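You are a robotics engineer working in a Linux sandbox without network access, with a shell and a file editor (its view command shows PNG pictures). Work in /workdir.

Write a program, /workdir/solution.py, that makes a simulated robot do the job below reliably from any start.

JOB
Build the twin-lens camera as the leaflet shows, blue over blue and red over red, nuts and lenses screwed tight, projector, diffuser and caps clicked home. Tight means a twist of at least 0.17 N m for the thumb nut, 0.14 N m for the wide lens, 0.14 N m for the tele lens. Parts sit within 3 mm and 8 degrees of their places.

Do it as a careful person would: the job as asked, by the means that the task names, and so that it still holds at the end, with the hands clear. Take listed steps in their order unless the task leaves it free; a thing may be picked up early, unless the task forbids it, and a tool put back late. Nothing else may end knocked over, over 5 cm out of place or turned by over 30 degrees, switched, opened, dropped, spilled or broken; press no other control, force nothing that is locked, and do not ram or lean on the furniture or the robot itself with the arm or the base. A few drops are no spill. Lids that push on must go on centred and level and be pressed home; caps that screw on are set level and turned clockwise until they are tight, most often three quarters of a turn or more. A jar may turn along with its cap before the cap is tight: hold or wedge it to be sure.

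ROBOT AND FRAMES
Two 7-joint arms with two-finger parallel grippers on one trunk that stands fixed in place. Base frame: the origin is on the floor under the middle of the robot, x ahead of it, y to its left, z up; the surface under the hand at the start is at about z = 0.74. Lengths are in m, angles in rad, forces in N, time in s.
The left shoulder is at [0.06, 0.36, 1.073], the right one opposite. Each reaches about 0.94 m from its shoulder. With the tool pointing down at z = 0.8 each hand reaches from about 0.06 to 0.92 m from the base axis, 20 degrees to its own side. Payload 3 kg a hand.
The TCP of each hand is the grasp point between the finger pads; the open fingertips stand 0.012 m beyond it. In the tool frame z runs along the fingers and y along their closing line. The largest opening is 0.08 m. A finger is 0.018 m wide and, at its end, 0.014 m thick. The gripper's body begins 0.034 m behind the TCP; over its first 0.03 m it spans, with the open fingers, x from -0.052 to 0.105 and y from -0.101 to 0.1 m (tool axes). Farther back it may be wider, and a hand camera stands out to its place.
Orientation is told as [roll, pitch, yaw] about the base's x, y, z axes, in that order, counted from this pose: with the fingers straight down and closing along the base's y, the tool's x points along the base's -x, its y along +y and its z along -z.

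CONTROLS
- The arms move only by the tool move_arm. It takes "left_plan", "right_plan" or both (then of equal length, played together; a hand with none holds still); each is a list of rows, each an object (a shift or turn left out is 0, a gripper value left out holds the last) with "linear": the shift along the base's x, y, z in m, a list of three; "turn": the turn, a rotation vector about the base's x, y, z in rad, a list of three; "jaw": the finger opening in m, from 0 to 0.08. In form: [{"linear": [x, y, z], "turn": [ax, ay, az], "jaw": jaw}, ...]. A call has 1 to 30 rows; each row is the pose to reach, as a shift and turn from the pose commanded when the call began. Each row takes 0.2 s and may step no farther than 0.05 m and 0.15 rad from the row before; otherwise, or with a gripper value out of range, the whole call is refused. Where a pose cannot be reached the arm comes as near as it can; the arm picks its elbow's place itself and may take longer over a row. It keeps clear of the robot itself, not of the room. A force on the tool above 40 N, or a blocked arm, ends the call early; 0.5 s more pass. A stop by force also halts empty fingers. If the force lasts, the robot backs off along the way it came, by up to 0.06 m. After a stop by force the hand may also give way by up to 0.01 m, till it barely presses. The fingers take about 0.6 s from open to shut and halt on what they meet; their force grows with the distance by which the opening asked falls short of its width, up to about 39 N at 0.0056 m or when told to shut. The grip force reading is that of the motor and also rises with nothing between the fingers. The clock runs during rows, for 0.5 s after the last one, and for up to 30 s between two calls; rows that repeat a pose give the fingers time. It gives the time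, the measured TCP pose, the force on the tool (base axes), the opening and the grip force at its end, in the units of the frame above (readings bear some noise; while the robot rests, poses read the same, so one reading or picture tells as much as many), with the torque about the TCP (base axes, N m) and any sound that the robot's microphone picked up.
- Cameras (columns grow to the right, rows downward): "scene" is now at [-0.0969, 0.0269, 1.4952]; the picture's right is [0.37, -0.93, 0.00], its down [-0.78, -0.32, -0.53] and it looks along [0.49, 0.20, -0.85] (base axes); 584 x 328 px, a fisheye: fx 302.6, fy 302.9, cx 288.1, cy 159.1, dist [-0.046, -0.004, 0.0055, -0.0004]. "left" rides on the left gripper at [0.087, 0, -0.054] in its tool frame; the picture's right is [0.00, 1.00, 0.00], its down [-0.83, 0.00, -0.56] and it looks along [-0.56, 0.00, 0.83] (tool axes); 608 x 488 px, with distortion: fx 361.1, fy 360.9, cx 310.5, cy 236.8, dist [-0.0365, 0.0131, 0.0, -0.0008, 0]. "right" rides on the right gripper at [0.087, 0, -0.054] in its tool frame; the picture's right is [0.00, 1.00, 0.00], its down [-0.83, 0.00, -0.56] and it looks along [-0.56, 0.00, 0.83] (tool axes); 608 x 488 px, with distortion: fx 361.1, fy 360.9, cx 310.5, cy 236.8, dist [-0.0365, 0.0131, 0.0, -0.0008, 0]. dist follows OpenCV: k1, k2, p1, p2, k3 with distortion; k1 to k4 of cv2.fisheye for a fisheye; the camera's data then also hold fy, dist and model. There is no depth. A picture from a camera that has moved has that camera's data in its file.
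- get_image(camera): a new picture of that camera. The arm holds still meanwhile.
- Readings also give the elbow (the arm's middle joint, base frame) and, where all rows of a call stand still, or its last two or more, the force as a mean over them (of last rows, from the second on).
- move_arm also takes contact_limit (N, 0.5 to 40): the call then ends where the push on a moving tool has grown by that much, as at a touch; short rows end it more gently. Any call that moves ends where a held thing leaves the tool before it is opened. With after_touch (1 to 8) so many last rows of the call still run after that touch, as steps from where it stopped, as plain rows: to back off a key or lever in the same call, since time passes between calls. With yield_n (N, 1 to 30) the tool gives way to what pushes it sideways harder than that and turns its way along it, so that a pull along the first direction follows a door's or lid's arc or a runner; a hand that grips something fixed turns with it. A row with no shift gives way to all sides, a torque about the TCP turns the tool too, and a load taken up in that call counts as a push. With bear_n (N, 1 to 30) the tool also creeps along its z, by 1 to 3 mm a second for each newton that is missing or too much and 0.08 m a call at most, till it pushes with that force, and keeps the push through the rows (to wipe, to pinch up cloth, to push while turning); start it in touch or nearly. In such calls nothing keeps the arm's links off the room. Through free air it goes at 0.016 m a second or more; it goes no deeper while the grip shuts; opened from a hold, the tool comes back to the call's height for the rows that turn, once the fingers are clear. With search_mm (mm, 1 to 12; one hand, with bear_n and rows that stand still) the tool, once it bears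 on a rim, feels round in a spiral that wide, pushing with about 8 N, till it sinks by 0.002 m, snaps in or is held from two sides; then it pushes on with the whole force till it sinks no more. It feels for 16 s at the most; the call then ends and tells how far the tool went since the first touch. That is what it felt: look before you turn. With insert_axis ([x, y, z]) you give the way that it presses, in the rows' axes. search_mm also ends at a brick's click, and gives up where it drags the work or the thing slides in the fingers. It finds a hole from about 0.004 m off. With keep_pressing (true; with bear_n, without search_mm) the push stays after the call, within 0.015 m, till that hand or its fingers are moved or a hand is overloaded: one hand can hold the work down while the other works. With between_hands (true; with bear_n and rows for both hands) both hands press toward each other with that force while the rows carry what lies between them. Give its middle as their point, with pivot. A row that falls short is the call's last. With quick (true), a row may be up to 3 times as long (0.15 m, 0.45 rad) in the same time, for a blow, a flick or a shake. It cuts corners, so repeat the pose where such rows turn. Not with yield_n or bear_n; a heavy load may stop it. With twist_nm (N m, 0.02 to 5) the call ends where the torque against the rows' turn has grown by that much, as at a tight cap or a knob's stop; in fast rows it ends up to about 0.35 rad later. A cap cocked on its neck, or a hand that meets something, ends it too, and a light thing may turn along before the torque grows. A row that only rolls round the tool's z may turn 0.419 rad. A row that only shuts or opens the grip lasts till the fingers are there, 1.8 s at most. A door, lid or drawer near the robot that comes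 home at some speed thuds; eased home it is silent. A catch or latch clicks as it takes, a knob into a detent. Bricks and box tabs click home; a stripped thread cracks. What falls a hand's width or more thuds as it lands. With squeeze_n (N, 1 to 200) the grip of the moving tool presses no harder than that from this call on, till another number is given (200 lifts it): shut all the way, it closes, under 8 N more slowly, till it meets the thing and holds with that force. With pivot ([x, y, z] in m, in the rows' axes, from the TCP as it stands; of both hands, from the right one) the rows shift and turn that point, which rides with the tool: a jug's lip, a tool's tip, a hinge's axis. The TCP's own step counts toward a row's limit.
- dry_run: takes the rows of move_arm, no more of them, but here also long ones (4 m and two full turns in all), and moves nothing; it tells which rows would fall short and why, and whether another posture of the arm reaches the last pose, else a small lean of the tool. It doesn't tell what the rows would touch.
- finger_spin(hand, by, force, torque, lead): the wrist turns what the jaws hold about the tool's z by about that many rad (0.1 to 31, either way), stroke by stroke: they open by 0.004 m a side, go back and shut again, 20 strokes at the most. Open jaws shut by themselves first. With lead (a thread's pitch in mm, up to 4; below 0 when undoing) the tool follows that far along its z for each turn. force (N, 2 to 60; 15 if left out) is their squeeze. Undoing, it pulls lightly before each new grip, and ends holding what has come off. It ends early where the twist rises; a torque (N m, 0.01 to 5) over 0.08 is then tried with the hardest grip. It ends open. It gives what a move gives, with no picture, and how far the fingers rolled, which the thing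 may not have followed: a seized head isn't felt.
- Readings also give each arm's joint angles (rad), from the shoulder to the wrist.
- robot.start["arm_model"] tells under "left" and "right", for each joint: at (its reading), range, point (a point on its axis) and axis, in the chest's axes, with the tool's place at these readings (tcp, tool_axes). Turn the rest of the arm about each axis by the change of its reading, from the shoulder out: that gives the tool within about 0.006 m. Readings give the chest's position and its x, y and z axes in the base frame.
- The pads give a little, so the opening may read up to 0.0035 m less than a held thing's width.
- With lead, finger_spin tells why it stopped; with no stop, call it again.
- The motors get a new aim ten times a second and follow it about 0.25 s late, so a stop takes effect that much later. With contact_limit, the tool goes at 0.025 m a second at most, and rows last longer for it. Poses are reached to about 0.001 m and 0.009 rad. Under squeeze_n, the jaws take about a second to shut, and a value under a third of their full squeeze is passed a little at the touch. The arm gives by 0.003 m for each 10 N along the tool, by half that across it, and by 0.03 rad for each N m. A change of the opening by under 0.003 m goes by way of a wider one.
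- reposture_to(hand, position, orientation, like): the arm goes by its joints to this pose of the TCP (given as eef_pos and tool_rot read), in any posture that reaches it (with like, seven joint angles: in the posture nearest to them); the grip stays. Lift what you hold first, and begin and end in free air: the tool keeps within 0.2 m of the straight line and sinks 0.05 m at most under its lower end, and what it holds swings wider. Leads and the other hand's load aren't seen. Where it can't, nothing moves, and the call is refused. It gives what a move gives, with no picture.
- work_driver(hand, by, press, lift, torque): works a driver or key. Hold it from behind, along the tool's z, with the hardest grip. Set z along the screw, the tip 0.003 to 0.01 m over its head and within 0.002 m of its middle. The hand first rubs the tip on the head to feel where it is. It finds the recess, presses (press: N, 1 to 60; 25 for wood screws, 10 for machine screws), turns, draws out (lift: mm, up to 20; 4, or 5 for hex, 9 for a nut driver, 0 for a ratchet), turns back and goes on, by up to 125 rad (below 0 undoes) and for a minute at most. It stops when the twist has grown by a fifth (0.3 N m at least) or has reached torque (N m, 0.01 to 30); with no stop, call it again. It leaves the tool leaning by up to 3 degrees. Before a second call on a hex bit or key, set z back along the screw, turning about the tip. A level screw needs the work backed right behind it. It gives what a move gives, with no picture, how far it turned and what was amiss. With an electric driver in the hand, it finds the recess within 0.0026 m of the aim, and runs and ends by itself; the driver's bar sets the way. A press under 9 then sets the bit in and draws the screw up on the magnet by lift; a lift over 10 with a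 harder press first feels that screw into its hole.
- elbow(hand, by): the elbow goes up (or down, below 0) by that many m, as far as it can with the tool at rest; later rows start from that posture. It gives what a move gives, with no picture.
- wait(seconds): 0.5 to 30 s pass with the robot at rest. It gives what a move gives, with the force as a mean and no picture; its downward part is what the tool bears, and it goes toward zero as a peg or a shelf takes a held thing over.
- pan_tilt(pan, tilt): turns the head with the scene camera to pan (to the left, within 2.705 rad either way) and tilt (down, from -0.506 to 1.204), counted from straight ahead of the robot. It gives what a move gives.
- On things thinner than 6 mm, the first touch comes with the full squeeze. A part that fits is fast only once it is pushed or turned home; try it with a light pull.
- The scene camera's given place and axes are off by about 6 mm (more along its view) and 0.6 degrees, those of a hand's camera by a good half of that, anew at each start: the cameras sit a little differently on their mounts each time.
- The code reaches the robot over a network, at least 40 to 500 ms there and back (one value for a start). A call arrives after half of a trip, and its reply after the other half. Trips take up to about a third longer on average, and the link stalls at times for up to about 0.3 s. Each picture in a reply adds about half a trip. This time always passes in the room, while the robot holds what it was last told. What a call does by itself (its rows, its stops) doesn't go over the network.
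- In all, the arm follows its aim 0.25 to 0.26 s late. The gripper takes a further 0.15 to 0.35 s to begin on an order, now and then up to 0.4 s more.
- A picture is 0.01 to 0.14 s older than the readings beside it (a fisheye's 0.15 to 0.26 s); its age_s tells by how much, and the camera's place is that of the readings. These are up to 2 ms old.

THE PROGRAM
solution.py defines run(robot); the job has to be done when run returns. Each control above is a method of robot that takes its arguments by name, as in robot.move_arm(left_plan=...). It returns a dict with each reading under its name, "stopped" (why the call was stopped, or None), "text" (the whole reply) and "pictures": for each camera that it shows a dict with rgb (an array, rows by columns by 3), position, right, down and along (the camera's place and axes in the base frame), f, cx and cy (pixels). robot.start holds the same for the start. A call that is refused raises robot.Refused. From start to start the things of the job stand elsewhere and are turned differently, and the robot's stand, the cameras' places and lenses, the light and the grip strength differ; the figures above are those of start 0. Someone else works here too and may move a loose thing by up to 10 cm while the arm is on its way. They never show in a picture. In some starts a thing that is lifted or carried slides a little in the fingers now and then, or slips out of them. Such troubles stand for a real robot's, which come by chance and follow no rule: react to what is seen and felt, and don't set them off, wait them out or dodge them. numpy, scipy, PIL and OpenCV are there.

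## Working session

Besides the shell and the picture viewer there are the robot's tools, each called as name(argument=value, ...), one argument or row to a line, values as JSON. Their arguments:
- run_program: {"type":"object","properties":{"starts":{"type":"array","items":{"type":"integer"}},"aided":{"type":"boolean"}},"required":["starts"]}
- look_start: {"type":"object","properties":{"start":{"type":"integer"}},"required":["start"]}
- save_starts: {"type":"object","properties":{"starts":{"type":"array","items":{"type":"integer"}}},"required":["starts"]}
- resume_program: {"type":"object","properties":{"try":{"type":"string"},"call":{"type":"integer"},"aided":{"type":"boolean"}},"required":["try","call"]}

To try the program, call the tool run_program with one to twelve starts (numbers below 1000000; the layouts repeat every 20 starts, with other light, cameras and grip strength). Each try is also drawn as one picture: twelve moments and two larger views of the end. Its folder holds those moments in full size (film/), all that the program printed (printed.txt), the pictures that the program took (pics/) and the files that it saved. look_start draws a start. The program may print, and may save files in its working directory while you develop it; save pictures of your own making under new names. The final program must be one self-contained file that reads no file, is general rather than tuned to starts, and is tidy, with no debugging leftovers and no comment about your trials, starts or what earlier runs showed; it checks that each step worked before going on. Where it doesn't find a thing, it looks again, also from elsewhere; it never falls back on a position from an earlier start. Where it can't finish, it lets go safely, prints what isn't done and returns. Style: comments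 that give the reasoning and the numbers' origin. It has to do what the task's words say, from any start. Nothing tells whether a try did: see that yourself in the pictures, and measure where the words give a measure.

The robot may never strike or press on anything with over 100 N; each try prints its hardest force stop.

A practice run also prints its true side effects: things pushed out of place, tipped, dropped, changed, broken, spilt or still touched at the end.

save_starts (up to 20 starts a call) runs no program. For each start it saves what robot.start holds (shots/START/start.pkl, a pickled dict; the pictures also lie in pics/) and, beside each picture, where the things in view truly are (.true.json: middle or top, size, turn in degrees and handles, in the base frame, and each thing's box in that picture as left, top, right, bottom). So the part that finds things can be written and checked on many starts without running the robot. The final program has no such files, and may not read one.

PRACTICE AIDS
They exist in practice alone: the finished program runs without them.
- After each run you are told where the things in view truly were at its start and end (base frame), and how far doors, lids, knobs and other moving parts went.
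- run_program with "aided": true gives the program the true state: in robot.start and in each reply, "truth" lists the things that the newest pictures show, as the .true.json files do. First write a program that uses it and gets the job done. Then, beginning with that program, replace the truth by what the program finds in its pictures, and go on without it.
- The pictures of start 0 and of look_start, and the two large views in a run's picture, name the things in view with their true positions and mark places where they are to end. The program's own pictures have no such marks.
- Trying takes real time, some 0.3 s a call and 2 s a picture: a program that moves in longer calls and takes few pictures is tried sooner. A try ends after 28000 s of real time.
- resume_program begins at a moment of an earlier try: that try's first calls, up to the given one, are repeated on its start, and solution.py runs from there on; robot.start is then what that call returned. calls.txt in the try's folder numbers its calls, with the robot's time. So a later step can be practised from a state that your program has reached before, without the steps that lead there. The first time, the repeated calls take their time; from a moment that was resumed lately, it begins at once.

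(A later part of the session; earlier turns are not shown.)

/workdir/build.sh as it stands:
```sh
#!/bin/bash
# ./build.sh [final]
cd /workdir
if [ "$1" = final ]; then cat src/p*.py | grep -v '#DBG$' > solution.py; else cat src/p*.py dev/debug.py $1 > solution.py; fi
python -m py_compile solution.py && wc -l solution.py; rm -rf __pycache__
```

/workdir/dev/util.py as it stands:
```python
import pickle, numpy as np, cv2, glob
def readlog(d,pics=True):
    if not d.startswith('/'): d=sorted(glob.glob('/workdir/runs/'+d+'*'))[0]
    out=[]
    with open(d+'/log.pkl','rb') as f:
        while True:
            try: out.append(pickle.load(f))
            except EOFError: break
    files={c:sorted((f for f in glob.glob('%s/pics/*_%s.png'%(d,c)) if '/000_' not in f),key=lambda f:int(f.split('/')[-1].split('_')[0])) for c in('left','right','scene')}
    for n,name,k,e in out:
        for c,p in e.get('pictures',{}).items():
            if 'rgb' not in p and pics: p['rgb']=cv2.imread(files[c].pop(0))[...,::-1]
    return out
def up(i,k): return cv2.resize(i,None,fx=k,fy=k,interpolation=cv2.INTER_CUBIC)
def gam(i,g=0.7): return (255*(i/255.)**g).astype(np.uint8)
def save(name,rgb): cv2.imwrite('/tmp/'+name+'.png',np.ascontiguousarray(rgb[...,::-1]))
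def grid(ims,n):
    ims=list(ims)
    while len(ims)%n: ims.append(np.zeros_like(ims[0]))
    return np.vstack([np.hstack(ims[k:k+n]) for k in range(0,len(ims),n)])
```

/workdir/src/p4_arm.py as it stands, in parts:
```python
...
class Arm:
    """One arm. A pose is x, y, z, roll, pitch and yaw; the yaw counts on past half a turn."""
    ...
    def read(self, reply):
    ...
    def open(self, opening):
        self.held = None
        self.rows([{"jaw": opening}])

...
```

```bash
cd /workdir; cat src/p6_job*
```

```text
# ---------------------------------------------------------------- the job

Step = namedtuple("Step", "kind host x z mouth click thread twist", defaults=(False, 0, 0))
# The leaflet's steps. Each part goes on its host, x mm along the base, its foot z mm over the
# table; mouth mm higher it first meets what guides it. A thread takes it down the last so many
# mm, and twist is the least that counts as tight (N m).
EYES, STUDS = (-EYE_X, EYE_X), (-STUD_X, STUD_X)
STEPS = ([Step("board", "base", x, 22, 7.2) for x in EYES]
         + [Step("filter", "board", x, 30.7, 5.5) for x in EYES]
         + [Step("baffle", "board", x, 24, 21) for x in EYES]
         + [Step("projector", "base", 0, 19.3, 7, click=True)]
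         + [Step("spacer", "base", x, 18, 45) for x in STUDS]
         + [Step("plate", "base", 0, 48, 15)]
         + [Step("nut", "base", x, 54, 9, thread=5.7, twist=0.17) for x in STUDS]
         + [Step("diffuser", "plate", 0, 49, 5.2, click=True),
            Step("wide", "plate", -EYE_X, 54, 4.3, thread=4.3, twist=0.14),
            Step("tele", "plate", EYE_X, 54, 4.3, thread=4.3, twist=0.14),
            Step("blue cap", "wide", -EYE_X, 84.5, 9.8, click=True),
            Step("red cap", "tele", EYE_X, 104.5, 9.7, click=True)])
PITCH = 1 * MM
# Squeezes (N): parts slide in the fingers under 15 N; 200 stands for the hardest grip.
FIRM, HARDEST = 28, 200


class Job(Bench):
    """Builds the camera with the arm that reaches it best; the other one hands parts over."""

    def __init__(self, robot):
        super().__init__(robot)
        self.builder, self.troubled, self.doubts = self.arms[0], False, []

    def prepare(self):
        self.survey(["base"] + [step.kind for step in STEPS])
        large = [thing for thing in self.work + self.loose if thing.kind in ("base", "plate")]
        self.builder = min(self.arms,
                           key=lambda arm: max(flat(t.position - arm.shoulder) for t in large))

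    def do(self, step):
        """Carries out one step, with up to six tries."""
        for tries_left in reversed(range(6)):
            try:
                self.seats = [self.seat(step).moved(UP * step.thread * MM)]
                self.recover()
                self.fetch(step)
                self.insert(step)
                if step.thread:
                    self.screw(step)
                self.confirm(step)
                return
            except Trouble as trouble:
                print(f"{step.kind}: {trouble}")
                self.troubled = True
                if not tries_left or isinstance(trouble, Missing):
                    raise

    def host(self, step):
        place = self.work[0].point([step.x * MM, 0, 0])
        return min((thing for thing in self.work if thing.kind == step.host),
                   key=lambda thing: flat(thing.position - place))

    def seat(self, step):
        """The step's part as it is to end."""
        host = self.host(step)
        x, y, _ = host.point([step.x * MM if host.kind in ("base", "plate") else 0, 0, 0])
        return Thing(step.kind, [x, y, self.table + step.z * MM], rz(self.work[0].yaw))

    def seating(self, step, held, yaw, height=0):
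        """The pose that brings a held part so many mm over its seat, as near this yaw as fits."""
        seat = self.seat(step)
        if step.kind in KEYED:
            part = held.on(hand_at(pose_for(held, seat.position, yaw)))
            yaw += wrap(seat.yaw - part.yaw, KEYED[step.kind])
        return pose_for(held, seat.position + UP * height * MM, yaw)

    def seatings(self, step, held, room):
        """The yaws at which the builder can seat a held part, with their merits, the best first."""
        arm, points, found = self.builder, self.obstacles(), []
        for turn in np.arange(-WRIST, WRIST, 1.3 if step.kind in KEYED else 0.1):
            pose = self.seating(step, held, arm.easy_yaw(self.seat(step).position) + turn)
            merit = self.merit(arm, pose, GRIPS[step.kind].width + AJAR, points, room)
            if merit is not None:
                found.append((merit, pose[5]))
        return sorted(found, reverse=True)

    # ------------------------------------------------------------ taking parts

    def fetch(self, step):
        """Ends with the step's part in the builder's fingers, held upright."""
        for _ in range(8):
            parts = [thing for thing in self.loose if thing.kind == step.kind]
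            # One that has fallen comes first: it may lie in the way.
            part = min(parts or [self.seek(step.kind, self.work[0].position)], key=lambda thing: (
                self.stands(thing), flat(thing.position - self.seat(step).position)))
            ready = self.stands(part) or part.kind == "plate"
            grips = self.grips(self.builder, part) if ready else []
            if part.kind in KEYED:
                grips = [(merit + seatings[0][0], pose, width) for merit, pose, width in grips
                         if (seatings := self.seatings(step, part.within(hand_at(pose)), MM))]
            if grips:
                if self.pick(self.builder, part, *max(grips, key=lambda grip: grip[0])[1:]):
                    return
                continue
            # It is too far off, hemmed in or fallen: it has to be moved, or else a neighbour first.
            nearest = sorted(self.loose, key=lambda thing: (
                thing is not part, footprint_gap(thing, part.middle)))
            if not any(self.shift(thing) for thing in nearest
                       if thing is part or footprint_gap(thing, part.middle) < part.radius + 0.04):
                raise Trouble(f"there is no room to take the {part.kind}")
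        raise Trouble(f"the {step.kind} could not be taken")

    def shift(self, part):
        """Has either arm, leaning if need be, move a part to a free place; False if neither can."""
        options = [(arm, *grip) for arm in self.arms for grip in (
            self.grips(arm, part, np.linspace(-0.45, 0.45, 7))
            if self.stands(part) or part.kind == "plate" else self.rescues(arm, part))[:1]]
        if options:
            arm, _, pose, width = max(options, key=lambda option: option[1])
            dbg("  shift", arm.side, part.kind, round(np.degrees(part.tilt)), np.degrees(pose[3:]), width * 1000, np.array(landing(part.within(hand_at(pose)))) * (57.3, 100, 1))  #DBG
            if self.pick(arm, part, pose, width):
                self.set_down(arm)
        return bool(options)

    def sight(self, arm, part, reach, least=GOOD_MATCH):
        """The part as a new picture shows it within reach (m) of its place, or None."""
        view, others = arm.look(), self.things(part.position, part)
        if self.stands(part):
            found, score = locate(view, part, reach, others)
        else:
            # A fallen part was measured from three sides; a fifth of its edges show it is still there.
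            (found, score), least = fit([view], part, spread_of(part, 0.3 * MM, 0), others), 0.2
        dbg("  pick", part.kind, (found.position - part.position) * 1000, round(score, 2), dbg_truth(found))  #DBG
        return found if score > least else None

    def pick(self, arm, part, pose, width):
        """Takes the part in about this pose. False if it is elsewhere; it is then found anew."""
        self.aim = pose
        offset, turn = pose[:3] - part.position, pose[5] - part.yaw
        # Two looks, the second with the fingertips just over the part: it may be moved any time.
        over = depth_in_hand(part, pose) + 5 * MM
        self.travel(arm, drawn_back(pose, over + 0.03), width + WIDE)
        for reach in (10 * MM, 3 * MM):
            found = self.sight(arm, part, reach)
            if not found:
                self.seek_anew(part)
                return False
            self.loose[self.loose.index(part)], part = found, found
            pose = np.r_[part.position + offset, pose[3:5],
                         pose[5] + wrap(part.yaw + turn - pose[5], np.pi / 2)]
            if reach > 3 * MM:
                arm.go(drawn_back(pose, over))
        arm.settle(drawn_back(pose, over))
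        if arm.feel(pose, 3 * MM):
            # Within 2.5 mm of the aim it is the table or the part's own foot.
            short = np.linalg.norm(arm.pose[:3] - pose[:3])
            if short > 2.5 * MM:
                raise Trouble(f"the hand met something beside the {part.kind}")
            pose = drawn_back(pose, short + 1.5 * MM)
        arm.settle(pose)
        arm.shut(FIRM)
        # In the hand's shadow a light part matches at only 0.5.
        found = self.sight(arm, part, 2 * MM, 0.3) if self.stands(part) else part
        if abs(arm.opening - width + MM) > 3 * MM or not found:
            raise Trouble(f"the {part.kind} is not well between the fingers")
        self.loose.remove(part)
        arm.held, arm.width = found.within(hand_at(arm.pose)), width
        # The pads centre the part along their closing line.
        arm.held.position[1] -= arm.held.middle[1]
        dbg("  held", found.within(hand_at(arm.pose)).position * 1000, arm.opening, dbg_truth(found))  #DBG
        arm.go(raised(arm.pose, 0.02), step=0.01)
        return True

    def set_down(self, arm):
        """Sets the held part, upright if it can, on a free place where the builder can take it."""
        part, points = arm.load(), self.obstacles()
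        pitch, lean, stands = landing(arm.held)

        def resting(place, yaw):
            pose = np.r_[0, 0, 0, 0, pitch, yaw]
            lowest = min(arm.load(pose).bottom, gripper_at(pose, arm.width + AJAR).bottom)
            return pose + np.r_[(place - arm.load(pose).middle)[:2], place[2] - lowest, 0, 0, 0]

        def rate(pose):
            poses = [pose]
            if not stands:
                # A part laid on its side has to suit the grip that will then stand it up.
                lying = arm.load(pose)
                yaw = arm.wound(np.arctan2(*-lying.axes[1::-1, 2]), pose)
                poses.append(drawn_back(np.r_[lying.middle, 0, -0.3, yaw], TIP))
            merits = [self.merit(arm, pose, arm.width + AJAR, points) for pose in poses]
            return None if None in merits or max(map(arm.strain, poses)) > 0.1 else sum(merits)

        for place in self.free_places(part, {arm, self.builder}, 0.07 if stands else 0.12)[:300]:
            poses = [resting(place, arm.easy_yaw(place) + t) for t in np.arange(-2.4, 2.5, 0.3)]
            options = [(merit, pose) for pose in poses if (merit := rate(pose)) is not None]
            if options and self.grips(self.builder, Thing(part.kind, place)):
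                break
        else:
            raise Trouble(f"there is no free place for the {part.kind}")
        self.aim = pose = max(options, key=lambda option: option[0])[1]
        dbg("  set down", arm.side, part.kind, pose[:3] * 1000, np.degrees(pose[3:]), round(lean, 2), stands)  #DBG
        self.travel(arm, raised(pose, 0.025))
        spare = gripper_at(pose, arm.width + AJAR).bottom - self.table
        arm.feel(raised(pose, -min(spare, 6 * MM)))
        part = arm.load()
        if lean > 0.1 or not stands:
            self.loose.append(part)
            self.let_go(arm, part)
            self.seek_anew(part)
        else:
            self.loose.append(Thing(part.kind, [*part.position[:2], self.table], rz(part.yaw)))
            self.let_go(arm, part)

    def let_go(self, arm, part):
        arm.open(arm.width + AJAR)
        arm.go(drawn_back(arm.pose, depth_in_hand(part, arm.pose) + 0.02), step=0.015)

    # ------------------------------------------------------------ fitting parts

    def stroke_range(self, step):
        """The widest span of yaws through which the open hand can turn at the step's seat."""
        yaws = np.sort([yaw for _, yaw in self.seatings(step, self.builder.held, 0.5 * MM)])
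        spans = np.split(yaws, 1 + np.flatnonzero(np.diff(yaws) > 0.15))
        span = max(spans, key=len)
        if len(span) < 3:
            raise Trouble(f"there is no room to turn the {step.kind}")
        return span[0], span[-1]

    def line_up(self, step):
        """Brings the held part just over its seat, going by pictures of both; gives the yaw."""
        arm = self.builder
        for _ in range(5):
            # The grip was chosen with room to spare, and the fingers' model is 1 mm oversize.
            seatings = self.seatings(step, arm.held, -MM)
            if not seatings:
                raise Trouble(f"there is no room to seat the {step.kind}")
            yaw = self.stroke_range(step)[1] - 0.15 if step.thread else seatings[0][1]
            self.aim = self.seating(step, arm.held, yaw)
            if step.kind == "plate":
                # From straight above, the plate hides all of the base.
                aside = rz(yaw) @ (0, 0.06, 0)
                aside *= -np.sign(aside @ (self.aim[:3] - arm.shoulder))
                view = self.look_from(arm, self.aim + np.r_[aside + UP * 0.035, 0, 0, 0])
                if not self.follow_work(view, [arm.load()]):
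                    self.find_work()
            self.travel(arm, self.seating(step, arm.held, yaw, step.mouth + 24))
            arm.feel(self.seating(step, arm.held, yaw, step.mouth + 4), 4 * MM)
            view = arm.look()
            self.check_grip(view)
            if step.kind != "plate":
                if not self.follow_work(view, [arm.load()]):
                    self.find_work()
                    continue
                self.refine_host(step, view)
            pose = self.seating(step, arm.held, yaw, step.mouth + 2)
            # After a larger change the picture is taken again.
            if flat(pose - arm.pose) < 3 * MM and abs(pose - arm.pose)[3:].max() < 0.06:
                arm.settle(pose)
                return yaw
        raise Trouble(f"the {step.kind} could not be lined up")

    def insert(self, step):
        """Sets the held part on its seat, or on the start of its thread."""
        arm = self.builder

        def short():
            return (arm.load().position[2] - self.seat(step).position[2]) / MM - step.thread

        for _ in range(3):
            yaw = self.line_up(step)
            dbg("  aim", dbg_truth(arm.load()), dbg_truth(self.work[0]))  #DBG
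            arm.heard = ""
            arm.feel(self.seating(step, arm.held, yaw, step.thread - 2))
            dbg("  touch", round(short(), 1), arm.heard, dbg_truth(arm.load()))  #DBG
            if short() > 1.5:
                arm.rows([{}] * 2, bear_n=8, search_mm=4)
                dbg("  search", round(short(), 1), arm.heard, dbg_truth(arm.load()))  #DBG
            for force in (14, 24):
                if step.click and "snap" not in arm.heard:
                    arm.shut(HARDEST)
                    arm.rows([{}] * 8, bear_n=force)
                    dbg("  press", force, round(short(), 1), arm.heard, dbg_truth(arm.load()))  #DBG
            if "snap" in arm.heard if step.click else short() < 2:
                return
            arm.go(raised(arm.pose, (step.mouth + 8 - step.thread - short()) * MM), step=0.01)
        raise Trouble(f"the {step.kind} did not go in")

    def check_grip(self, view):
        """Measures how the held part has slid or turned between the pads."""
        arm = self.builder
        part = arm.load()
        spans = (4 * MM, 0, 4 * MM, 0, 0.05 if part.kind == "plate" else 0.15,
                 0.3 if part.kind == "board" else 0)
        found, share = pin_down(view, [part], spans, self.work, view.hand.axes)
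        if share < 0.6:
            slid = [part.moved(view.hand.axes[:, 2] * by * MM) for by in (7, 14, 21)]
            found, share = pin_down(view, [found] + slid, spans, self.work, view.hand.axes)
        dbg("  grip", (found.position - part.position) @ view.hand.axes * 1000, np.degrees(turn_between(part.axes, found.axes) @ view.hand.axes), round(share, 2), round(match(view, found, self.work), 2), dbg_truth(part), dbg_truth(found))  #DBG
        if share < 0.4:
            raise Trouble(f"the {part.kind} is not well between the fingers")
        # A shift along the line of sight is measured only to 1.5 mm. What shows as less than
        # 2.5 px is therefore left as it was measured on the table.
        outline = part.edges(view.position)[0]
        if np.percentile(np.hypot(*(view.project(found.point(part.local(outline)))
                                    - view.project(outline)).T), 80) > 2.5:
            dbg("  grip changed")  #DBG
            arm.held = found.within(view.hand)

    def refine_host(self, step, view):
        """A host has up to 1 mm of play on the base, so it is measured by itself as well."""
        host = self.host(step)
        others = [thing for thing in self.work if thing is not host] + [self.builder.load()]
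        found, share = fit([view], host, spread_of(host, 0.5 * MM, 0.004), others, widths=(2, 1.5))
        dbg("  host", (found.position - host.position) * 1000, round(found.yaw - host.yaw, 4), round(share, 2))  #DBG
        if share > 0.5:
            self.work[self.work.index(host)] = found

    def roll(self, by, **options):
        """Rolls the builder's hand about the vertical in the longest rows allowed."""
        count = 1 + int(abs(by) / 0.4)
        return self.builder.rows([{"turn": [0, 0, by * (k + 1) / count]} for k in range(count)],
                                 **options)

    def screw(self, step):
        """Turns the part down its thread stroke by stroke, and then tight."""
        arm, (low, high) = self.builder, self.stroke_range(step)
        grip, full = GRIPS[step.kind], 2 * np.pi * step.thread * MM / PITCH
        x, y, _ = arm.load().position
        arm.held, turned, seated, peaks = None, 0, False, []

        def take_anew(yaw):
            rest = np.clip(full - turned, 0, full) * PITCH / (2 * np.pi)
            arm.open(grip.width + AJAR)
            self.roll(yaw - arm.pose[5])
            arm.settle(np.r_[x, y, self.table + step.z * MM + rest + grip.tip + TIP, 0, 0, yaw])

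        while turned < 1.6 * full:
            before = arm.pose[5]
            if seated:
                peak = self.tighten(step, low)
                seated = peak > 0.1
                peaks += [peak] if seated else []
            else:
                # The first stroke presses a little, so that the thread takes.
                free = self.roll(low - before, twist_nm=0.12, **({} if turned else {"bear_n": 3}))
                seated = not free or arm.twist > 0.1
            turned += before - arm.pose[5]
            dbg("  stroke", round(turned, 1), not seated, arm.twist, (arm.pose[:3] - (x, y, self.table)) * 1000)  #DBG
            if peaks and turned < full - 4 * np.pi:
                break
            # A weak grip slips at about 0.2 N m but gains a degree with each pass, so each
            # further pass may do with less of a margin: from a half down to a tenth.
            if peaks and (max(peaks) > (1.6 - 0.1 * len(peaks)) * step.twist or len(peaks) == 5):
                if max(peaks) < 1.1 * step.twist:
                    self.doubts.append(f"the {step.kind} took a twist of only {max(peaks):.2f} N m")
                return
            take_anew(high)
            if not seated:
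                arm.shut(16)
        turned = min(turned, full)
        while turned > -np.pi:
            take_anew(low)
            arm.shut(HARDEST)
            self.roll(high - low)
            turned -= high - low
        arm.held = Thing(step.kind, [0, 0, grip.tip + TIP], TOOL_DOWN)
        raise Trouble(f"the {step.kind} did not run down its thread")

    def tighten(self, step, low):
        """Turns on in small steps with the hardest grip; gives the highest twist that lasted.

        A reading is off by 0.02 N m, so three in a row are averaged. It ends at one and a half
        times the twist that is asked: the base would turn along at about 0.4 N m.
        """
        arm = self.builder
        zero = np.mean([arm.robot.wait(seconds=0.5)[f"{arm.side}_moment"][2] for _ in range(3)])
        arm.shut(HARDEST)
        twists, peak = [0, 0], 0
        while arm.pose[5] > low + 0.05 and len(twists) < 30 and peak < 1.5 * step.twist:
            self.roll(-0.05)
            twists.append(arm.twist - zero)
            peak = max(peak, np.mean(twists[-3:]))
        dbg("  tighten", round(zero, 3), round(peak, 3), np.round(twists[2:], 2).tolist(), arm.heard)  #DBG
        return peak

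    def confirm(self, step):
        """Lets go, and sees from up to three sides whether the part sits in its place."""
        arm = self.builder
        grip, held = arm.pose.copy(), arm.held
        self.let_go(arm, self.seat(step))
        for view in chain([arm.look()], islice(self.views_round(grip[:3]), 2)):
            if self.follow_work(view, [self.seat(step)]):
                seat = self.seat(step)
                spans = 3 * MM, 3 * MM, 0, 0, 0, 0.1 if step.kind in KEYED else 0
                found, share = pin_down(view, [seat], spans, self.work)
                dbg("  confirm", step.kind, (found.position - seat.position) * 1000, round(found.yaw - seat.yaw, 4), round(share, 2), round(match(view, found, self.work), 2), dbg_truth(found), dbg_truth(seat))  #DBG
                if (share > 0.45 and flat(found.position - seat.position) < 2 * MM
                        and abs(wrap(found.yaw - seat.yaw)) < 0.07):
                    self.work.append(found)
                    return
        if step.click or step.thread:
            # The click or the twist has shown it to be fast; pulling at it would lift the base.
            self.work.append(self.seat(step))
            return
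        self.travel(arm, drawn_back(grip, held.height), GRIPS[step.kind].width + WIDE)
        arm.feel(grip, 3 * MM)
        arm.shut(FIRM)
        arm.held = held
        raise Trouble(f"the {step.kind} is not in its place")

    def recover(self):
        """Gets a hand out of wherever a step ended, and a part in it back onto the table."""
        if not self.troubled:
            return
        self.troubled = False
        if self.aim is not None:
            self.shunned.append(self.aim)
        for arm in self.unparked:
            lost = arm.load() if arm.has_lost_part() else None
            if lost or not arm.held:
                arm.open(min(0.08, arm.opening + AJAR))
            with suppress(Trouble):
                arm.move(drawn_back(arm.pose, 0.06), step=0.01)
            if lost:
                self.seek(lost.kind, lost.middle)
            elif arm.held:
                self.set_down(arm)
            else:
                for part in [part for part in self.loose if not self.stands(part)][:1]:
                    self.seek_anew(part)


def run(robot):
    job, steps = Job(robot), list(STEPS)
    try:
        job.prepare()
        while steps:
            dbg("==", steps[0].kind, steps[0].x)  #DBG
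            job.do(steps[0])
            steps.pop(0)
    except Trouble as trouble:
        print(f"Stopped: {trouble}. Not done: {', '.join(step.kind for step in steps)}.")
    try:
        job.recover()
        for arm in job.unparked:
            job.park(arm)
    except Trouble as trouble:
        print(f"The hands are not parked: {trouble}.")
    if not steps:
        print(", but ".join(["The camera is built"] + job.doubts) + ".")
```

```bash
cd /workdir; cat dev/x_twist.py; echo ------; cat dev/debug.py; echo -----; cat dev/inject.py; echo ----; cat dev/digest.sh; cat dev/ed.py; ls runs | tail -30
```

```text
def _run(robot):
    arm = Arm(robot, "left"); x, y, z = arm.pose[:3]
    def rel():
        T = [t for t in DBG["truth"] if t["name"] == "thumb nut"]; B = [t for t in DBG["truth"] if t["name"] == "front plate"]
        if not T or not B: return None
        t = min(T, key=lambda t: np.linalg.norm(arm.pose[:3] - t["centre"]))
        return (t["yaw"] - B[0]["yaw"]) % 360, B[0]["yaw"]
    def roll(by, step, **o):
        n = int(np.ceil(abs(by) / step)); return arm.rows([{"turn": [0, 0, by * (k + 1) / n]} for k in range(n)], **o)
    arm.look(); high = arm.easy_yaw(arm.pose) + 1
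    dbg("start", rel(), arm.pose)
    for step, force in PLAN:
        arm.open(0.0316); roll(high - arm.pose[5], 0.4); arm.settle(np.r_[x, y, 0.74 + 0.072, 0, 0, high]); arm.shut(force)
        roll(-1.6, step); m = arm.twist
        arm.open(0.0316); arm.look()
        dbg(step, force, rel(), m, arm.heard)
PLAN = [(0.4, 16), (0.4, 16), (0.4, 200), (0.4, 200), (0.4, 200), (0.2, 200), (0.2, 200), (0.1, 200), (0.1, 200), (0.4, 200), (0.4, 200), (0.06, 200), (0.06, 200)]
------


# ---- development only
import pickle, time
np.set_printoptions(precision=1, suppress=True, linewidth=200)
DBG = {"n": 0, "t": 0, "truth": [], "t0": time.time()}
NAMES = {'base':'camera base','board':'sensor board','filter':'filter cell','baffle':'light baffle','spacer':'spacer','plate':'front plate','nut':'thumb nut','projector':'dot projector','diffuser':'diffuser','wide':'wide lens','tele':'tele lens','blue cap':'lens cap','red cap':'lens cap'}
def dbg(*a): print(f"[{DBG['n']} {DBG['t']:.0f}s]", *a, flush=True)
def dbg_reply(arm, reply, options):
    s = reply["stopped"]
    if s and not any(w in s for w in ("as much as was asked", "twist", "torque")): dbg("  STOP", s[:150], np.r_[arm.pose[:3] * 1000, np.degrees(arm.pose[3:])])
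    for l in reply["text"].splitlines():
        if "heard" in l and "snap" not in l: dbg("  HEARD", l)
def dbg_view(arm, view): view.n = DBG["n"]; DBG.setdefault("views", {})[view.n] = view if DBG.get("keep") else None
def dbg_truth(thing):
    T = [t for t in DBG["truth"] if t["name"] == NAMES[thing.kind]]
    if not T: return ""
    c = thing.point([0, 0, thing.height / 2])
    t = min(T, key=lambda t: np.linalg.norm(c - t["centre"]))
    return f"T{(np.array(t['centre']) - c) * 1000}" + (f"tilt{t['tilt']}" if t["tilt"] else "") + (f"yaw{wrap(t['yaw'] - np.degrees(thing.yaw), 90):.0f}" if thing.kind in KEYED else "")
def dbg_stock(bench, sightings):
    for c in bench.work + bench.loose:
        s = [round(s, 2) for s, t in sightings if t.kind == c.kind and flat(t.position - c.position) < .012]
        dbg("  stock", c.kind, c.position * 1000, round(np.degrees(c.yaw)), sorted(s)[::-1])
    dbg("  wrong", len(sightings), "leaflet", len(bench.ground.leaflet))
class TimeUp(BaseException): pass
class Log:
    def __init__(s, robot): s._r = robot; s.start = robot.start; s.Refused = robot.Refused
    def __getattr__(s, name):
        f = getattr(s._r, name)
        def g(**k):
            if time.time() - DBG['t0'] > DBG.get('limit', 3000) and not DBG.get('replay'): raise TimeUp()
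            r = f(**k); DBG["n"] += 1; DBG["t"] = r.get("time_s", DBG["t"])
            DBG["truth"] = r.get("truth") or []
            if not DBG.get("replay"):
                e = {a: b for a, b in r.items() if a != "pictures"}
                e["pictures"] = {c: {a: b for a, b in p.items() if a != "rgb"} for c, p in r.get("pictures", {}).items()}
                with open("log.pkl", "ab") as o: pickle.dump((DBG["n"], name, k, e), o)
            return r
        return g
_run = run
def run(robot):
    if not DBG.get("replay"):
        st = dict(robot.start); st["pictures"] = {c: {a: b for a, b in p.items() if a != "rgb"} for c, p in st["pictures"].items()}
        pickle.dump(st, open("start.pkl", "wb"))
    try: _run(Log(robot))
    except TimeUp: dbg('TIME UP')
    dbg("real time", round(time.time() - DBG["t0"]), "cpu", round(time.process_time()))
-----


# ---- development only: lets parts fall in mid-move, like a slip
INJ = {"p": 0.0, "max": 99, "n": 0, "last": None}
_getattr = Log.__getattr__
def _inj(s, name):
    g = _getattr(s, name)
    if name != "move_arm": return g
    def h(**k):
        side = "left" if "left_plan" in k else "right"; rows = k[side + "_plan"]; last = INJ["last"]
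        if "rng" not in INJ: INJ["rng"] = np.random.default_rng(int(abs(s.start["left_eef_pos"][0] * 1e4 + s.start["right_eef_pos"][1] * 1e6)) + INJ.get("seed", 0))
        rng = INJ["rng"]
        held = last and last[side + "_opening"] > 0.01 and last[side + "_grasp_force"] > 10
        if (held and len(k) == 1 and len(rows) >= 4 and "jaw" not in rows[0] and INJ["n"] < INJ["max"]
                and max(flat(r.get("linear", (0, 0, 0))) for r in rows) > 0.04 and INJ.get("ok", lambda: True)() and rng.random() < INJ["p"]):
            INJ["n"] += 1
            r = int(rng.integers(0, len(rows))); w = last[side + "_opening"] + 0.012
            rows = [dict(row) for row in rows[:r + 4]]
            while len(rows) < r + 4: rows.append(dict(rows[-1]))
            for row in rows[r:]: row["jaw"] = min(w, 0.08)
            g(**{side + "_plan": rows[:30]})
            out = g(**{side + "_plan": [{"jaw": 0}]})
            out["stopped"] = "injected slip"
            dbg("INJECTED at row", r, "of", len(k[side + "_plan"]))
        else:
            out = g(**k)
        INJ["last"] = out
        return out
    return h
Log.__getattr__ = _inj
----
#!/bin/bash
# troubles of runs
for r in "$@"; do echo "#### $r"; grep -v -e unwind -e stock -e ' wrong' -e '  host' -e '  work' -e '  pick' -e '  aim' -e 'it sank' -e '  stroke' -e '  held' -e '  confirm' -e '  grip' -e '  touch' -e '  search' -e '  press' -e '== ' -e 'set down' -e tighten -e 'seek .* \[\]' $r/printed.txt | cut -c1-230 | uniq | head -${N:-25}; done
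def ed(path, *pairs):
    path='/workdir/src/'+path if not path.startswith('/') else path
    s=open(path).read()
    for a,b in zip(pairs[::2],pairs[1::2]):
        assert s.count(a)==1,(s.count(a),a)
        s=s.replace(a,b)
    open(path,'w').write(s)
def between(path,a,b,new):
    path='/workdir/src/'+path
    s=open(path).read(); assert s.count(a)==1,a
    i=s.index(a); j=s.index(b,i) if b else len(s)
    open(path,'w').write(s[:i]+new+s[j:])
027_start136
027_start137
028_start136
029_start136
029_start137
030_start137
030_start138
030_start139
030_start140
031_start137
031_start138
031_start139
031_start140
032_start121
032_start122
032_start125
032_start143
032_start150
032_start151
032_start152
032_start153
033_start144
033_start146
033_start154
033_start155
033_start156
033_start157
033_start158
033_start159
034_start154
```

```bash
cd /workdir; grep -n "tighten\|built\|==  *nut\|== wide\|== tele" runs/033_start154/printed.txt runs/033_start155/printed.txt | cut -c1-260; ls runs/033_start154
```

```text
runs/033_start154/printed.txt:194:[526 762s] == nut -98
runs/033_start154/printed.txt:230:[692 1008s]   tighten 0.01 0.18 [0.08, 0.12, 0.02, 0.04, -0.02, 0.0, 0.09, 0.19, 0.18, 0.17, 0.07, 0.13, 0.09, 0.05, 0.08, 0.05, 0.01, -0.08, 0.03, 0.16, 0.13, 0.06, 0.08, 0.11, 0.1, 0.08, 0.03, 0.02] 
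runs/033_start154/printed.txt:232:[727 1040s]   tighten 0.0 0.18 [0.17, 0.13, 0.09, 0.03, 0.06, 0.02, 0.0, -0.05, 0.03, 0.1, 0.13, 0.15, 0.05, 0.07, 0.1, 0.02, 0.09, 0.03, -0.09, 0.03, 0.17, 0.18, 0.19, 0.09, 0.16, 0.12, 0.05, 0.02] 
runs/033_start154/printed.txt:234:[761 1068s]   tighten -0.017 0.177 [0.24, 0.16, 0.13, 0.13, 0.09, 0.09, 0.07, 0.04, 0.03, -0.02, 0.17, 0.21, 0.16, 0.09, 0.13, 0.1, 0.11, -0.0, 0.02, -0.0, 0.08, 0.21, 0.17, 0.14, 0.13, 0.17, 0.06, 0.08] 
runs/033_start154/printed.txt:236:[799 1100s]   tighten -0.01 0.16 [0.14, 0.2, 0.12, 0.1, 0.11, 0.13, 0.06, 0.05, 0.05, -0.02, 0.06, 0.13, 0.19, 0.16, 0.09, 0.12, 0.05, 0.03, 0.03, 0.03, -0.05, 0.12, 0.21, 0.1, 0.11, 0.17, 0.03, 0.09] 
runs/033_start154/printed.txt:238:[835 1130s]   tighten 0.02 0.153 [0.06, 0.13, 0.14, 0.13, 0.07, 0.02, 0.08, 0.05, 0.04, 0.0, -0.01, 0.08, 0.15, 0.15, 0.16, 0.13, 0.09, 0.06, 0.06, -0.02, -0.05, -0.01, 0.12, 0.17, 0.11, 0.09, 0.11, 0.02] 
runs/033_start154/printed.txt:242:[839 1133s] == nut 98
runs/033_start154/printed.txt:264:[939 1283s]   tighten 0.003 0.193 [0.12, 0.02, 0.05, 0.04, -0.0, 0.04, 0.13, 0.14, 0.2, 0.07, 0.11, 0.12, 0.08, 0.11, 0.06, 0.01, -0.03, -0.04, 0.09, 0.23, 0.21, 0.15, 0.12, 0.05, 0.1, 0.04, 0.04, -0.04] 
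runs/033_start154/printed.txt:266:[975 1314s]   tighten 0.003 0.157 [0.16, 0.17, 0.11, 0.13, 0.05, 0.03, -0.01, 0.02, 0.04, 0.18, 0.21, 0.09, 0.14, 0.16, 0.06, 0.1, 0.01, -0.02, -0.03, 0.06, 0.14, 0.14, 0.18, 0.04, 0.05, 0.07, 0.02, -0.02] 
runs/033_start154/printed.txt:268:[1009 1342s]   tighten -0.007 0.18 [0.15, 0.19, 0.18, 0.1, 0.09, 0.05, 0.03, 0.02, -0.04, 0.05, 0.2, 0.18, 0.17, 0.09, 0.15, 0.09, 0.06, 0.05, 0.04, -0.04, 0.1, 0.15, 0.15, 0.1, 0.13, 0.12, 0.1, 0.09] 
runs/033_start154/printed.txt:270:[1045 1372s]   tighten -0.017 0.22 [0.25, 0.25, 0.17, 0.17, 0.07, 0.13, 0.09, 0.04, 0.06, 0.02, 0.16, 0.16, 0.15, 0.17, 0.13, 0.09, 0.11, 0.02, 0.03, -0.04, 0.05, 0.13, 0.21, 0.13, 0.19, 0.11, 0.13, 0.1] 
runs/033_start154/printed.txt:287:[1079 1410s] == wide -50
runs/033_start154/printed.txt:303:[1144 1511s]   tighten -0.02 0.22 [0.19, 0.14, 0.23, 0.22, 0.21] 
runs/033_start154/printed.txt:307:[1148 1515s] == tele 50
runs/033_start154/printed.txt:348:[1292 1782s]   tighten 0.013 0.243 [0.26, 0.17, 0.31] 
runs/033_start154/printed.txt:392:The camera is built, but the nut took a twist of only 0.18 N m.
runs/033_start155/printed.txt:268:[742 1145s] == nut -98
runs/033_start155/printed.txt:288:[860 1320s]   tighten 0.017 0.187 [0.09, 0.11, 0.11, 0.07, 0.1, 0.02, 0.07, 0.04, -0.01, -0.03, 0.06, 0.17, 0.17, 0.18, 0.12, 0.1, 0.05, 0.03, 0.04, -0.02, -0.01, -0.06, 0.08, 0.17, 0.17, 0.21, 0.11, 0.02] 
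runs/033_start155/printed.txt:290:[898 1353s]   tighten -0.003 0.197 [0.01, 0.0, 0.16, 0.15, 0.12, 0.11, 0.12, 0.12, 0.05, 0.05, 0.0, -0.01, 0.13, 0.13, 0.22, 0.19, 0.08, 0.1, 0.07, 0.07, 0.0, -0.01, -0.01, 0.16, 0.22, 0.2, 0.13, 0.12] 
runs/033_start155/printed.txt:292:[935 1386s]   tighten 0.013 0.153 [0.01, -0.04, 0.11, 0.1, 0.18, 0.16, 0.09, 0.11, 0.1, 0.06, 0.03, -0.04, 0.01, 0.03, 0.17, 0.15, 0.12, 0.1, 0.13, 0.07, 0.06, 0.07, -0.02, -0.0, 0.13, 0.22, 0.12, 0.08] 
runs/033_start155/printed.txt:294:[971 1420s]   tighten 0.007 0.167 [0.02, -0.02, -0.01, 0.12, 0.13, 0.16, 0.19, 0.09, 0.08, 0.07, 0.04, 0.0, -0.06, 0.07, 0.08, 0.14, 0.15, 0.05, 0.15, 0.06, 0.0, -0.01, 0.04, -0.04, 0.1, 0.16, 0.2, 0.13] 
runs/033_start155/printed.txt:296:[1009 1454s]   tighten 0.003 0.17 [0.01, -0.01, 0.04, 0.01, 0.14, 0.2, 0.18, 0.14, 0.13, 0.15, 0.11, 0.04, 0.05, -0.03, 0.12, 0.21, 0.16, 0.13, 0.09, 0.13, 0.07, 0.05, 0.08, -0.05, -0.02, 0.09, 0.16, 0.19] 
runs/033_start155/printed.txt:300:[1013 1458s] == nut 98
runs/033_start155/printed.txt:318:[1123 1618s]   tighten -0.013 0.17 [0.06, 0.08, 0.04, 0.02, 0.05, 0.12, 0.13, 0.18, 0.07, 0.17, 0.17, 0.15, 0.18, 0.11, 0.09, 0.11, 0.06, 0.01, -0.03, 0.07, 0.13, 0.13, 0.2, 0.17, 0.06, 0.16, 0.09, 0.03] 
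runs/033_start155/printed.txt:320:[1159 1652s]   tighten -0.023 0.187 [0.22, 0.18, 0.14, 0.15, 0.14, 0.09, 0.1, 0.08, -0.02, 0.03, 0.07, 0.22, 0.15, 0.18, 0.21, 0.06, 0.11, 0.14, 0.05, 0.03, 0.04, 0.12, 0.16, 0.16, 0.22, 0.12, 0.16, 0.11] 
runs/033_start155/printed.txt:322:[1197 1687s]   tighten 0.007 0.15 [0.12, 0.19, 0.13, 0.11, 0.14, 0.11, 0.07, 0.01, 0.06, -0.03, -0.09, 0.13, 0.11, 0.14, 0.14, 0.14, 0.08, 0.1, 0.02, 0.01, -0.08, 0.07, 0.14, 0.13, 0.17, 0.14, 0.09, 0.1] 
runs/033_start155/printed.txt:324:[1231 1719s]   tighten -0.007 0.18 [-0.03, 0.06, 0.17, 0.14, 0.19, 0.15, 0.2, 0.09, 0.02, -0.01, -0.04, 0.04, 0.14, 0.17, 0.22, 0.16, 0.15, 0.12, 0.12, 0.07, -0.04, -0.03, 0.04, 0.14, 0.2, 0.12, 0.09, 0.19] 
runs/033_start155/printed.txt:326:[1266 1752s]   tighten 0.013 0.177 [-0.03, 0.08, 0.11, 0.22, 0.17, 0.13, 0.13, 0.09, 0.04, 0.06, 0.05, -0.06, 0.06, 0.14, 0.25, 0.15, 0.07, 0.02, 0.06, 0.02, 0.04, -0.02, 0.06, 0.11, 0.17, 0.14, 0.1, 0.14] 
runs/033_start155/printed.txt:348:[1322 1825s] == wide -50
runs/033_start155/printed.txt:365:[1386 1929s]   tighten 0.003 0.31 [0.19, 0.25, 0.2, 0.49] 
runs/033_start155/printed.txt:369:[1390 1932s] == tele 50
runs/033_start155/printed.txt:384:[1450 2033s]   tighten -0.007 0.233 [0.25, 0.2, 0.26] 
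runs/033_start155/printed.txt:431:The camera is built, but the nut took a twist of only 0.19 N m.
calls.txt
film
film.png
log.pkl
pics
printed.txt
solution.py
start.pkl
```

```bash
cd /workdir; python - <<'E'
s=open('dev/x_twist.py').read()
s=s.replace('''    arm = Arm(robot, "left");''','''    robot.start = dict(robot.start); robot.start["pictures"] = robot.get_image(camera="left")["pictures"]
    arm = Arm(robot, "left");''')
open('dev/x_twist.py','w').write(s)
E
./build.sh dev/x_twist.py; sed -n 194,231p runs/033_start154/printed.txt | cut -c1-200
```

```text
1982 solution.py
[526 762s] == nut -98
[530 767s]   pick nut [0.2 0.1 0. ] 0.98 T[ 0.5 -0.4 -0. ]
[533 769s]   pick nut [-0.2 -0.2  0. ] 0.98 T[ 0.7 -0.2 -0. ]
[542 777s]   pick nut [-0.1  0.1  0. ] 0.97 T[ 0.8  0.7 -0. ]
[542 777s]   held [-0.2  0.1 18.5] 0.0234 T[ 0.8  0.7 -0. ]
[545 785s] INJECTED at row 18 of 24
[545 785s]   STOP injected slip [603.3 108.6 842.1  -0.1  -0.3 -17.4]
nut: the nut left the fingers
[552 798s]   unwind left -0.56 -> -0.059 [-0.1  0.   0.2  2.   2.   2. ]
[557 808s]   unwind left 0.47 -> 0.063 [ 0.  -0.1  0.   2.   1.   3. ]
[559 809s]   work [-0.2  0.4  0. ] 0.0011 0.79 0.97 T[ 0.7  0.  -0.1]yaw0
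[559 809s] seek nut [604.  90.] 0.94 [604.4  90.4 747.5] 0 T[ 0.6 -0.4 -0.5]
[559 809s]   shift right nut 0 [  0.   17.2 142.5] 23.6 [17.2  0.   1. ]
[565 828s]   pick nut [ 0.1 -0.2  0. ] 0.97 T[ 0.5 -0.2 -0. ]
[568 830s]   pick nut [0.3 0.  0. ] 0.99 T[ 0.2 -0.2 -0. ]
[579 840s]   pick nut [-0.7 -0.2  0. ] 0.98 T[ 0.9 -0.1 -0. ]
[579 840s]   held [-6.  -0.1 20.2] 0.023 T[ 0.9 -0.1 -0. ]
[580 841s]   set down right nut [539.9  66.2 761.1] [  0.   17.2 121. ] 0.0 True
[590 862s]   pick nut [-0.  -0.3  0. ] 0.99 T[ 0.6 -0.1 -0. ]
[593 864s]   pick nut [0.1 0.1 0. ] 0.99 T[ 0.5 -0.1 -0. ]
[599 869s]   pick nut [-0.4  0.4  0. ] 0.92 T[-0.1 -0.6 -0. ]
[599 869s]   held [-0.3  0.  17.9] 0.0229 T[-0.1 -0.6 -0. ]
[603 883s]   unwind left -0.82 -> -0.284 [ 0.  -0.4 -0.1 -2.   2.   3. ]
[606 885s]   grip [ 0.1  0.  -0.1] [ 0.  -0.1 -0. ] 0.98 0.97 T[-0.3 -0.1 -0.2] T[-0.3  0.1 -0.3]
[606 885s]   work [ 0.1 -0.4  0. ] 0.0045 0.64 0.77 T[ 0.5  0.5 -0.1]yaw-0
[606 885s]   host [ 0.3 -0.   0. ] 0.001 0.55
[610 890s]   aim T[ 0.  -0.4  0.5] T[ 0.3  0.5 -0.1]yaw-0
[611 891s]   touch 0.0  T[ 0.2 -0.4  0.3]
[612 895s]   stroke 5.2 True 0.0 [-0.3 -0.3 76.6]
[620 908s]   stroke 10.5 True 0.04 [-0.7 -0.  76.5]
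[626 918s]   stroke 15.8 True 0.02 [-0.5  0.7 75.3]
[632 930s]   stroke 21.1 True 0.01 [ 0.2 -0.6 74.4]
[637 942s]   stroke 26.4 True -0.01 [-0.6 -0.2 73.3]
[641 953s]   stroke 31.7 True -0.01 [-0.6 -0.1 73. ]
[649 967s]   stroke 37.0 True 0.03 [-0.3  0.2 72.1]
[654 976s]   stroke 38.3 False -0.01 [-0.8  0.3 71.3]
[692 1008s]   tighten 0.01 0.18 [0.08, 0.12, 0.02, 0.04, -0.02, 0.0, 0.09, 0.19, 0.18, 0.17, 0.07, 0.13, 0.09, 0.05, 0.08, 0.05, 0.01, -0.08, 0.03, 0.16, 0.13, 0.06, 0.08, 0.11, 0.1, 0.08, 0.03, 0.02]
[692 1008s]   stroke 39.7 False 0.03 [ 0.  -0.  72.1]
```

resume_program(
  try="033_start154",
  call=654,
  aided=true,
)

```text
start 154: the simulator could not run this start; take another
```

```bash
cd /workdir; ls runs | tail -3; sed -n 276,289p runs/033_start155/printed.txt | cut -c1-160; ls runs/035* 2>/dev/null; cat runs/035*/printed.txt 2>/dev/null | tail
```

```text
033_start159
034_start154
035_start154
[768 1177s]   aim T[ 0.5 -1.1 -0.4] T[-0.5 -0.6 -0.1]yaw0
[769 1179s]   touch 2.0  T[ 0.2 -0.8  0.3]
[770 1186s]   STOP stopped in row 2 (left hand): it sank and bears again, or is held from two sides; the commanded pose is now the measured one [506.5 218.4 814
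[770 1186s]   search -4.2  T[-0.5 -0.6  4.5]
[771 1191s]   stroke 5.1 True 0.03 [-0.3  0.6 73.3]
[777 1203s]   stroke 10.4 True -0.05 [-0.3 -0.9 76.3]
[785 1218s]   stroke 15.7 True -0.02 [ 0.3  0.2 75.6]
[793 1233s]   stroke 21.0 True -0.02 [-0.1 -0.8 74.3]
[801 1248s]   stroke 26.3 True -0.02 [-0.1  0.  74.3]
[806 1259s]   stroke 31.6 True -0.05 [ 0.1 -0.2 72.3]
[814 1273s]   stroke 36.9 True -0.01 [-0.1  0.3 71.8]
[822 1286s]   stroke 38.4 False 0.04 [-0.9  0.3 71. ]
[860 1320s]   tighten 0.017 0.187 [0.09, 0.11, 0.11, 0.07, 0.1, 0.02, 0.07, 0.04, -0.01, -0.03, 0.06, 0.17, 0.17, 0.18, 0.12, 0.1, 0.05, 0.03, 0.04, -0.02, -0.0
[860 1320s]   stroke 39.8 False 0.04 [ 1.6  0.1 71.1]
log.pkl
pics
printed.txt
solution.py
start.pkl
[40 1016s] 0.4 200 (154.0, -173.0) 0.05 
[51 1028s] 0.2 200 (153.0, -173.0) 0.12 
[61 1038s] 0.2 200 (152.0, -172.0) 0.09 
[68 1048s] 0.1 200 (153.0, -173.0) 0.16 
[78 1059s] 0.1 200 (151.0, -172.0) 0.15 
[86 1068s] 0.4 200 (152.0, -173.0) 0.11 
[97 1079s] 0.4 200 (152.0, -173.0) 0.07 
[107 1093s] 0.06 200 (151.0, -173.0) -0.06 
[114 1105s] 0.06 200 (150.0, -172.0) 0.02 
[114 1105s] real time 143 cpu 1
```

```bash
cd /workdir; cat runs/035*/printed.txt; cat dev/tight.py
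```

```text
[3 977s] start (165.0, -172.0) [ 0.6  0.2  0.8  0.  -0.   0.2]
[11 985s] 0.4 16 (161.0, -172.0) 0.03 
[18 992s] 0.4 16 (158.0, -172.0) 0.04 
[26 1001s] 0.4 200 (157.0, -173.0) 0.16 
[33 1008s] 0.4 200 (155.0, -173.0) 0.2 
[40 1016s] 0.4 200 (154.0, -173.0) 0.05 
[51 1028s] 0.2 200 (153.0, -173.0) 0.12 
[61 1038s] 0.2 200 (152.0, -172.0) 0.09 
[68 1048s] 0.1 200 (153.0, -173.0) 0.16 
[78 1059s] 0.1 200 (151.0, -172.0) 0.15 
[86 1068s] 0.4 200 (152.0, -173.0) 0.11 
[97 1079s] 0.4 200 (152.0, -173.0) 0.07 
[107 1093s] 0.06 200 (151.0, -173.0) -0.06 
[114 1105s] 0.06 200 (150.0, -172.0) 0.02 
[114 1105s] real time 143 cpu 1
import sys; sys.path.insert(0,'/workdir/dev')
from util import *
run,name,lo,hi=sys.argv[1],sys.argv[2],int(sys.argv[3]),int(sys.argv[4]); side=sys.argv[5] if len(sys.argv)>5 else 'left'
L=readlog(run,pics=False); y0=None; out=[]
for n,nm,k,e in L:
    if not lo<=n<=hi or side+'_eef_pos' not in e: continue
    p=np.array(e[side+'_eef_pos']); T=[t for t in e['truth'] if t['name']==name]; B=[t for t in e['truth'] if t['name']=='camera base']
    if not T: continue
    t=min(T,key=lambda t:np.linalg.norm(p-t['centre']))
    b=B[0]['yaw'] if B else np.nan
    out.append('%d %s h%.1f part%d base%.0f rel%.0f Mz%.2f F%s op%.1f g%.0f %s'%(n,nm[:4],np.degrees(e[side+'_tool_rot'][2]),t['yaw'],b,t['yaw']-b,e[side+'_moment'][2],np.round(e[side+'_ft_force']).astype(int).tolist(),e[side+'_opening']*1000,e[side+'_grasp_force'],'STOP' if e['stopped'] else ''))
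print('\n'.join(out))
```

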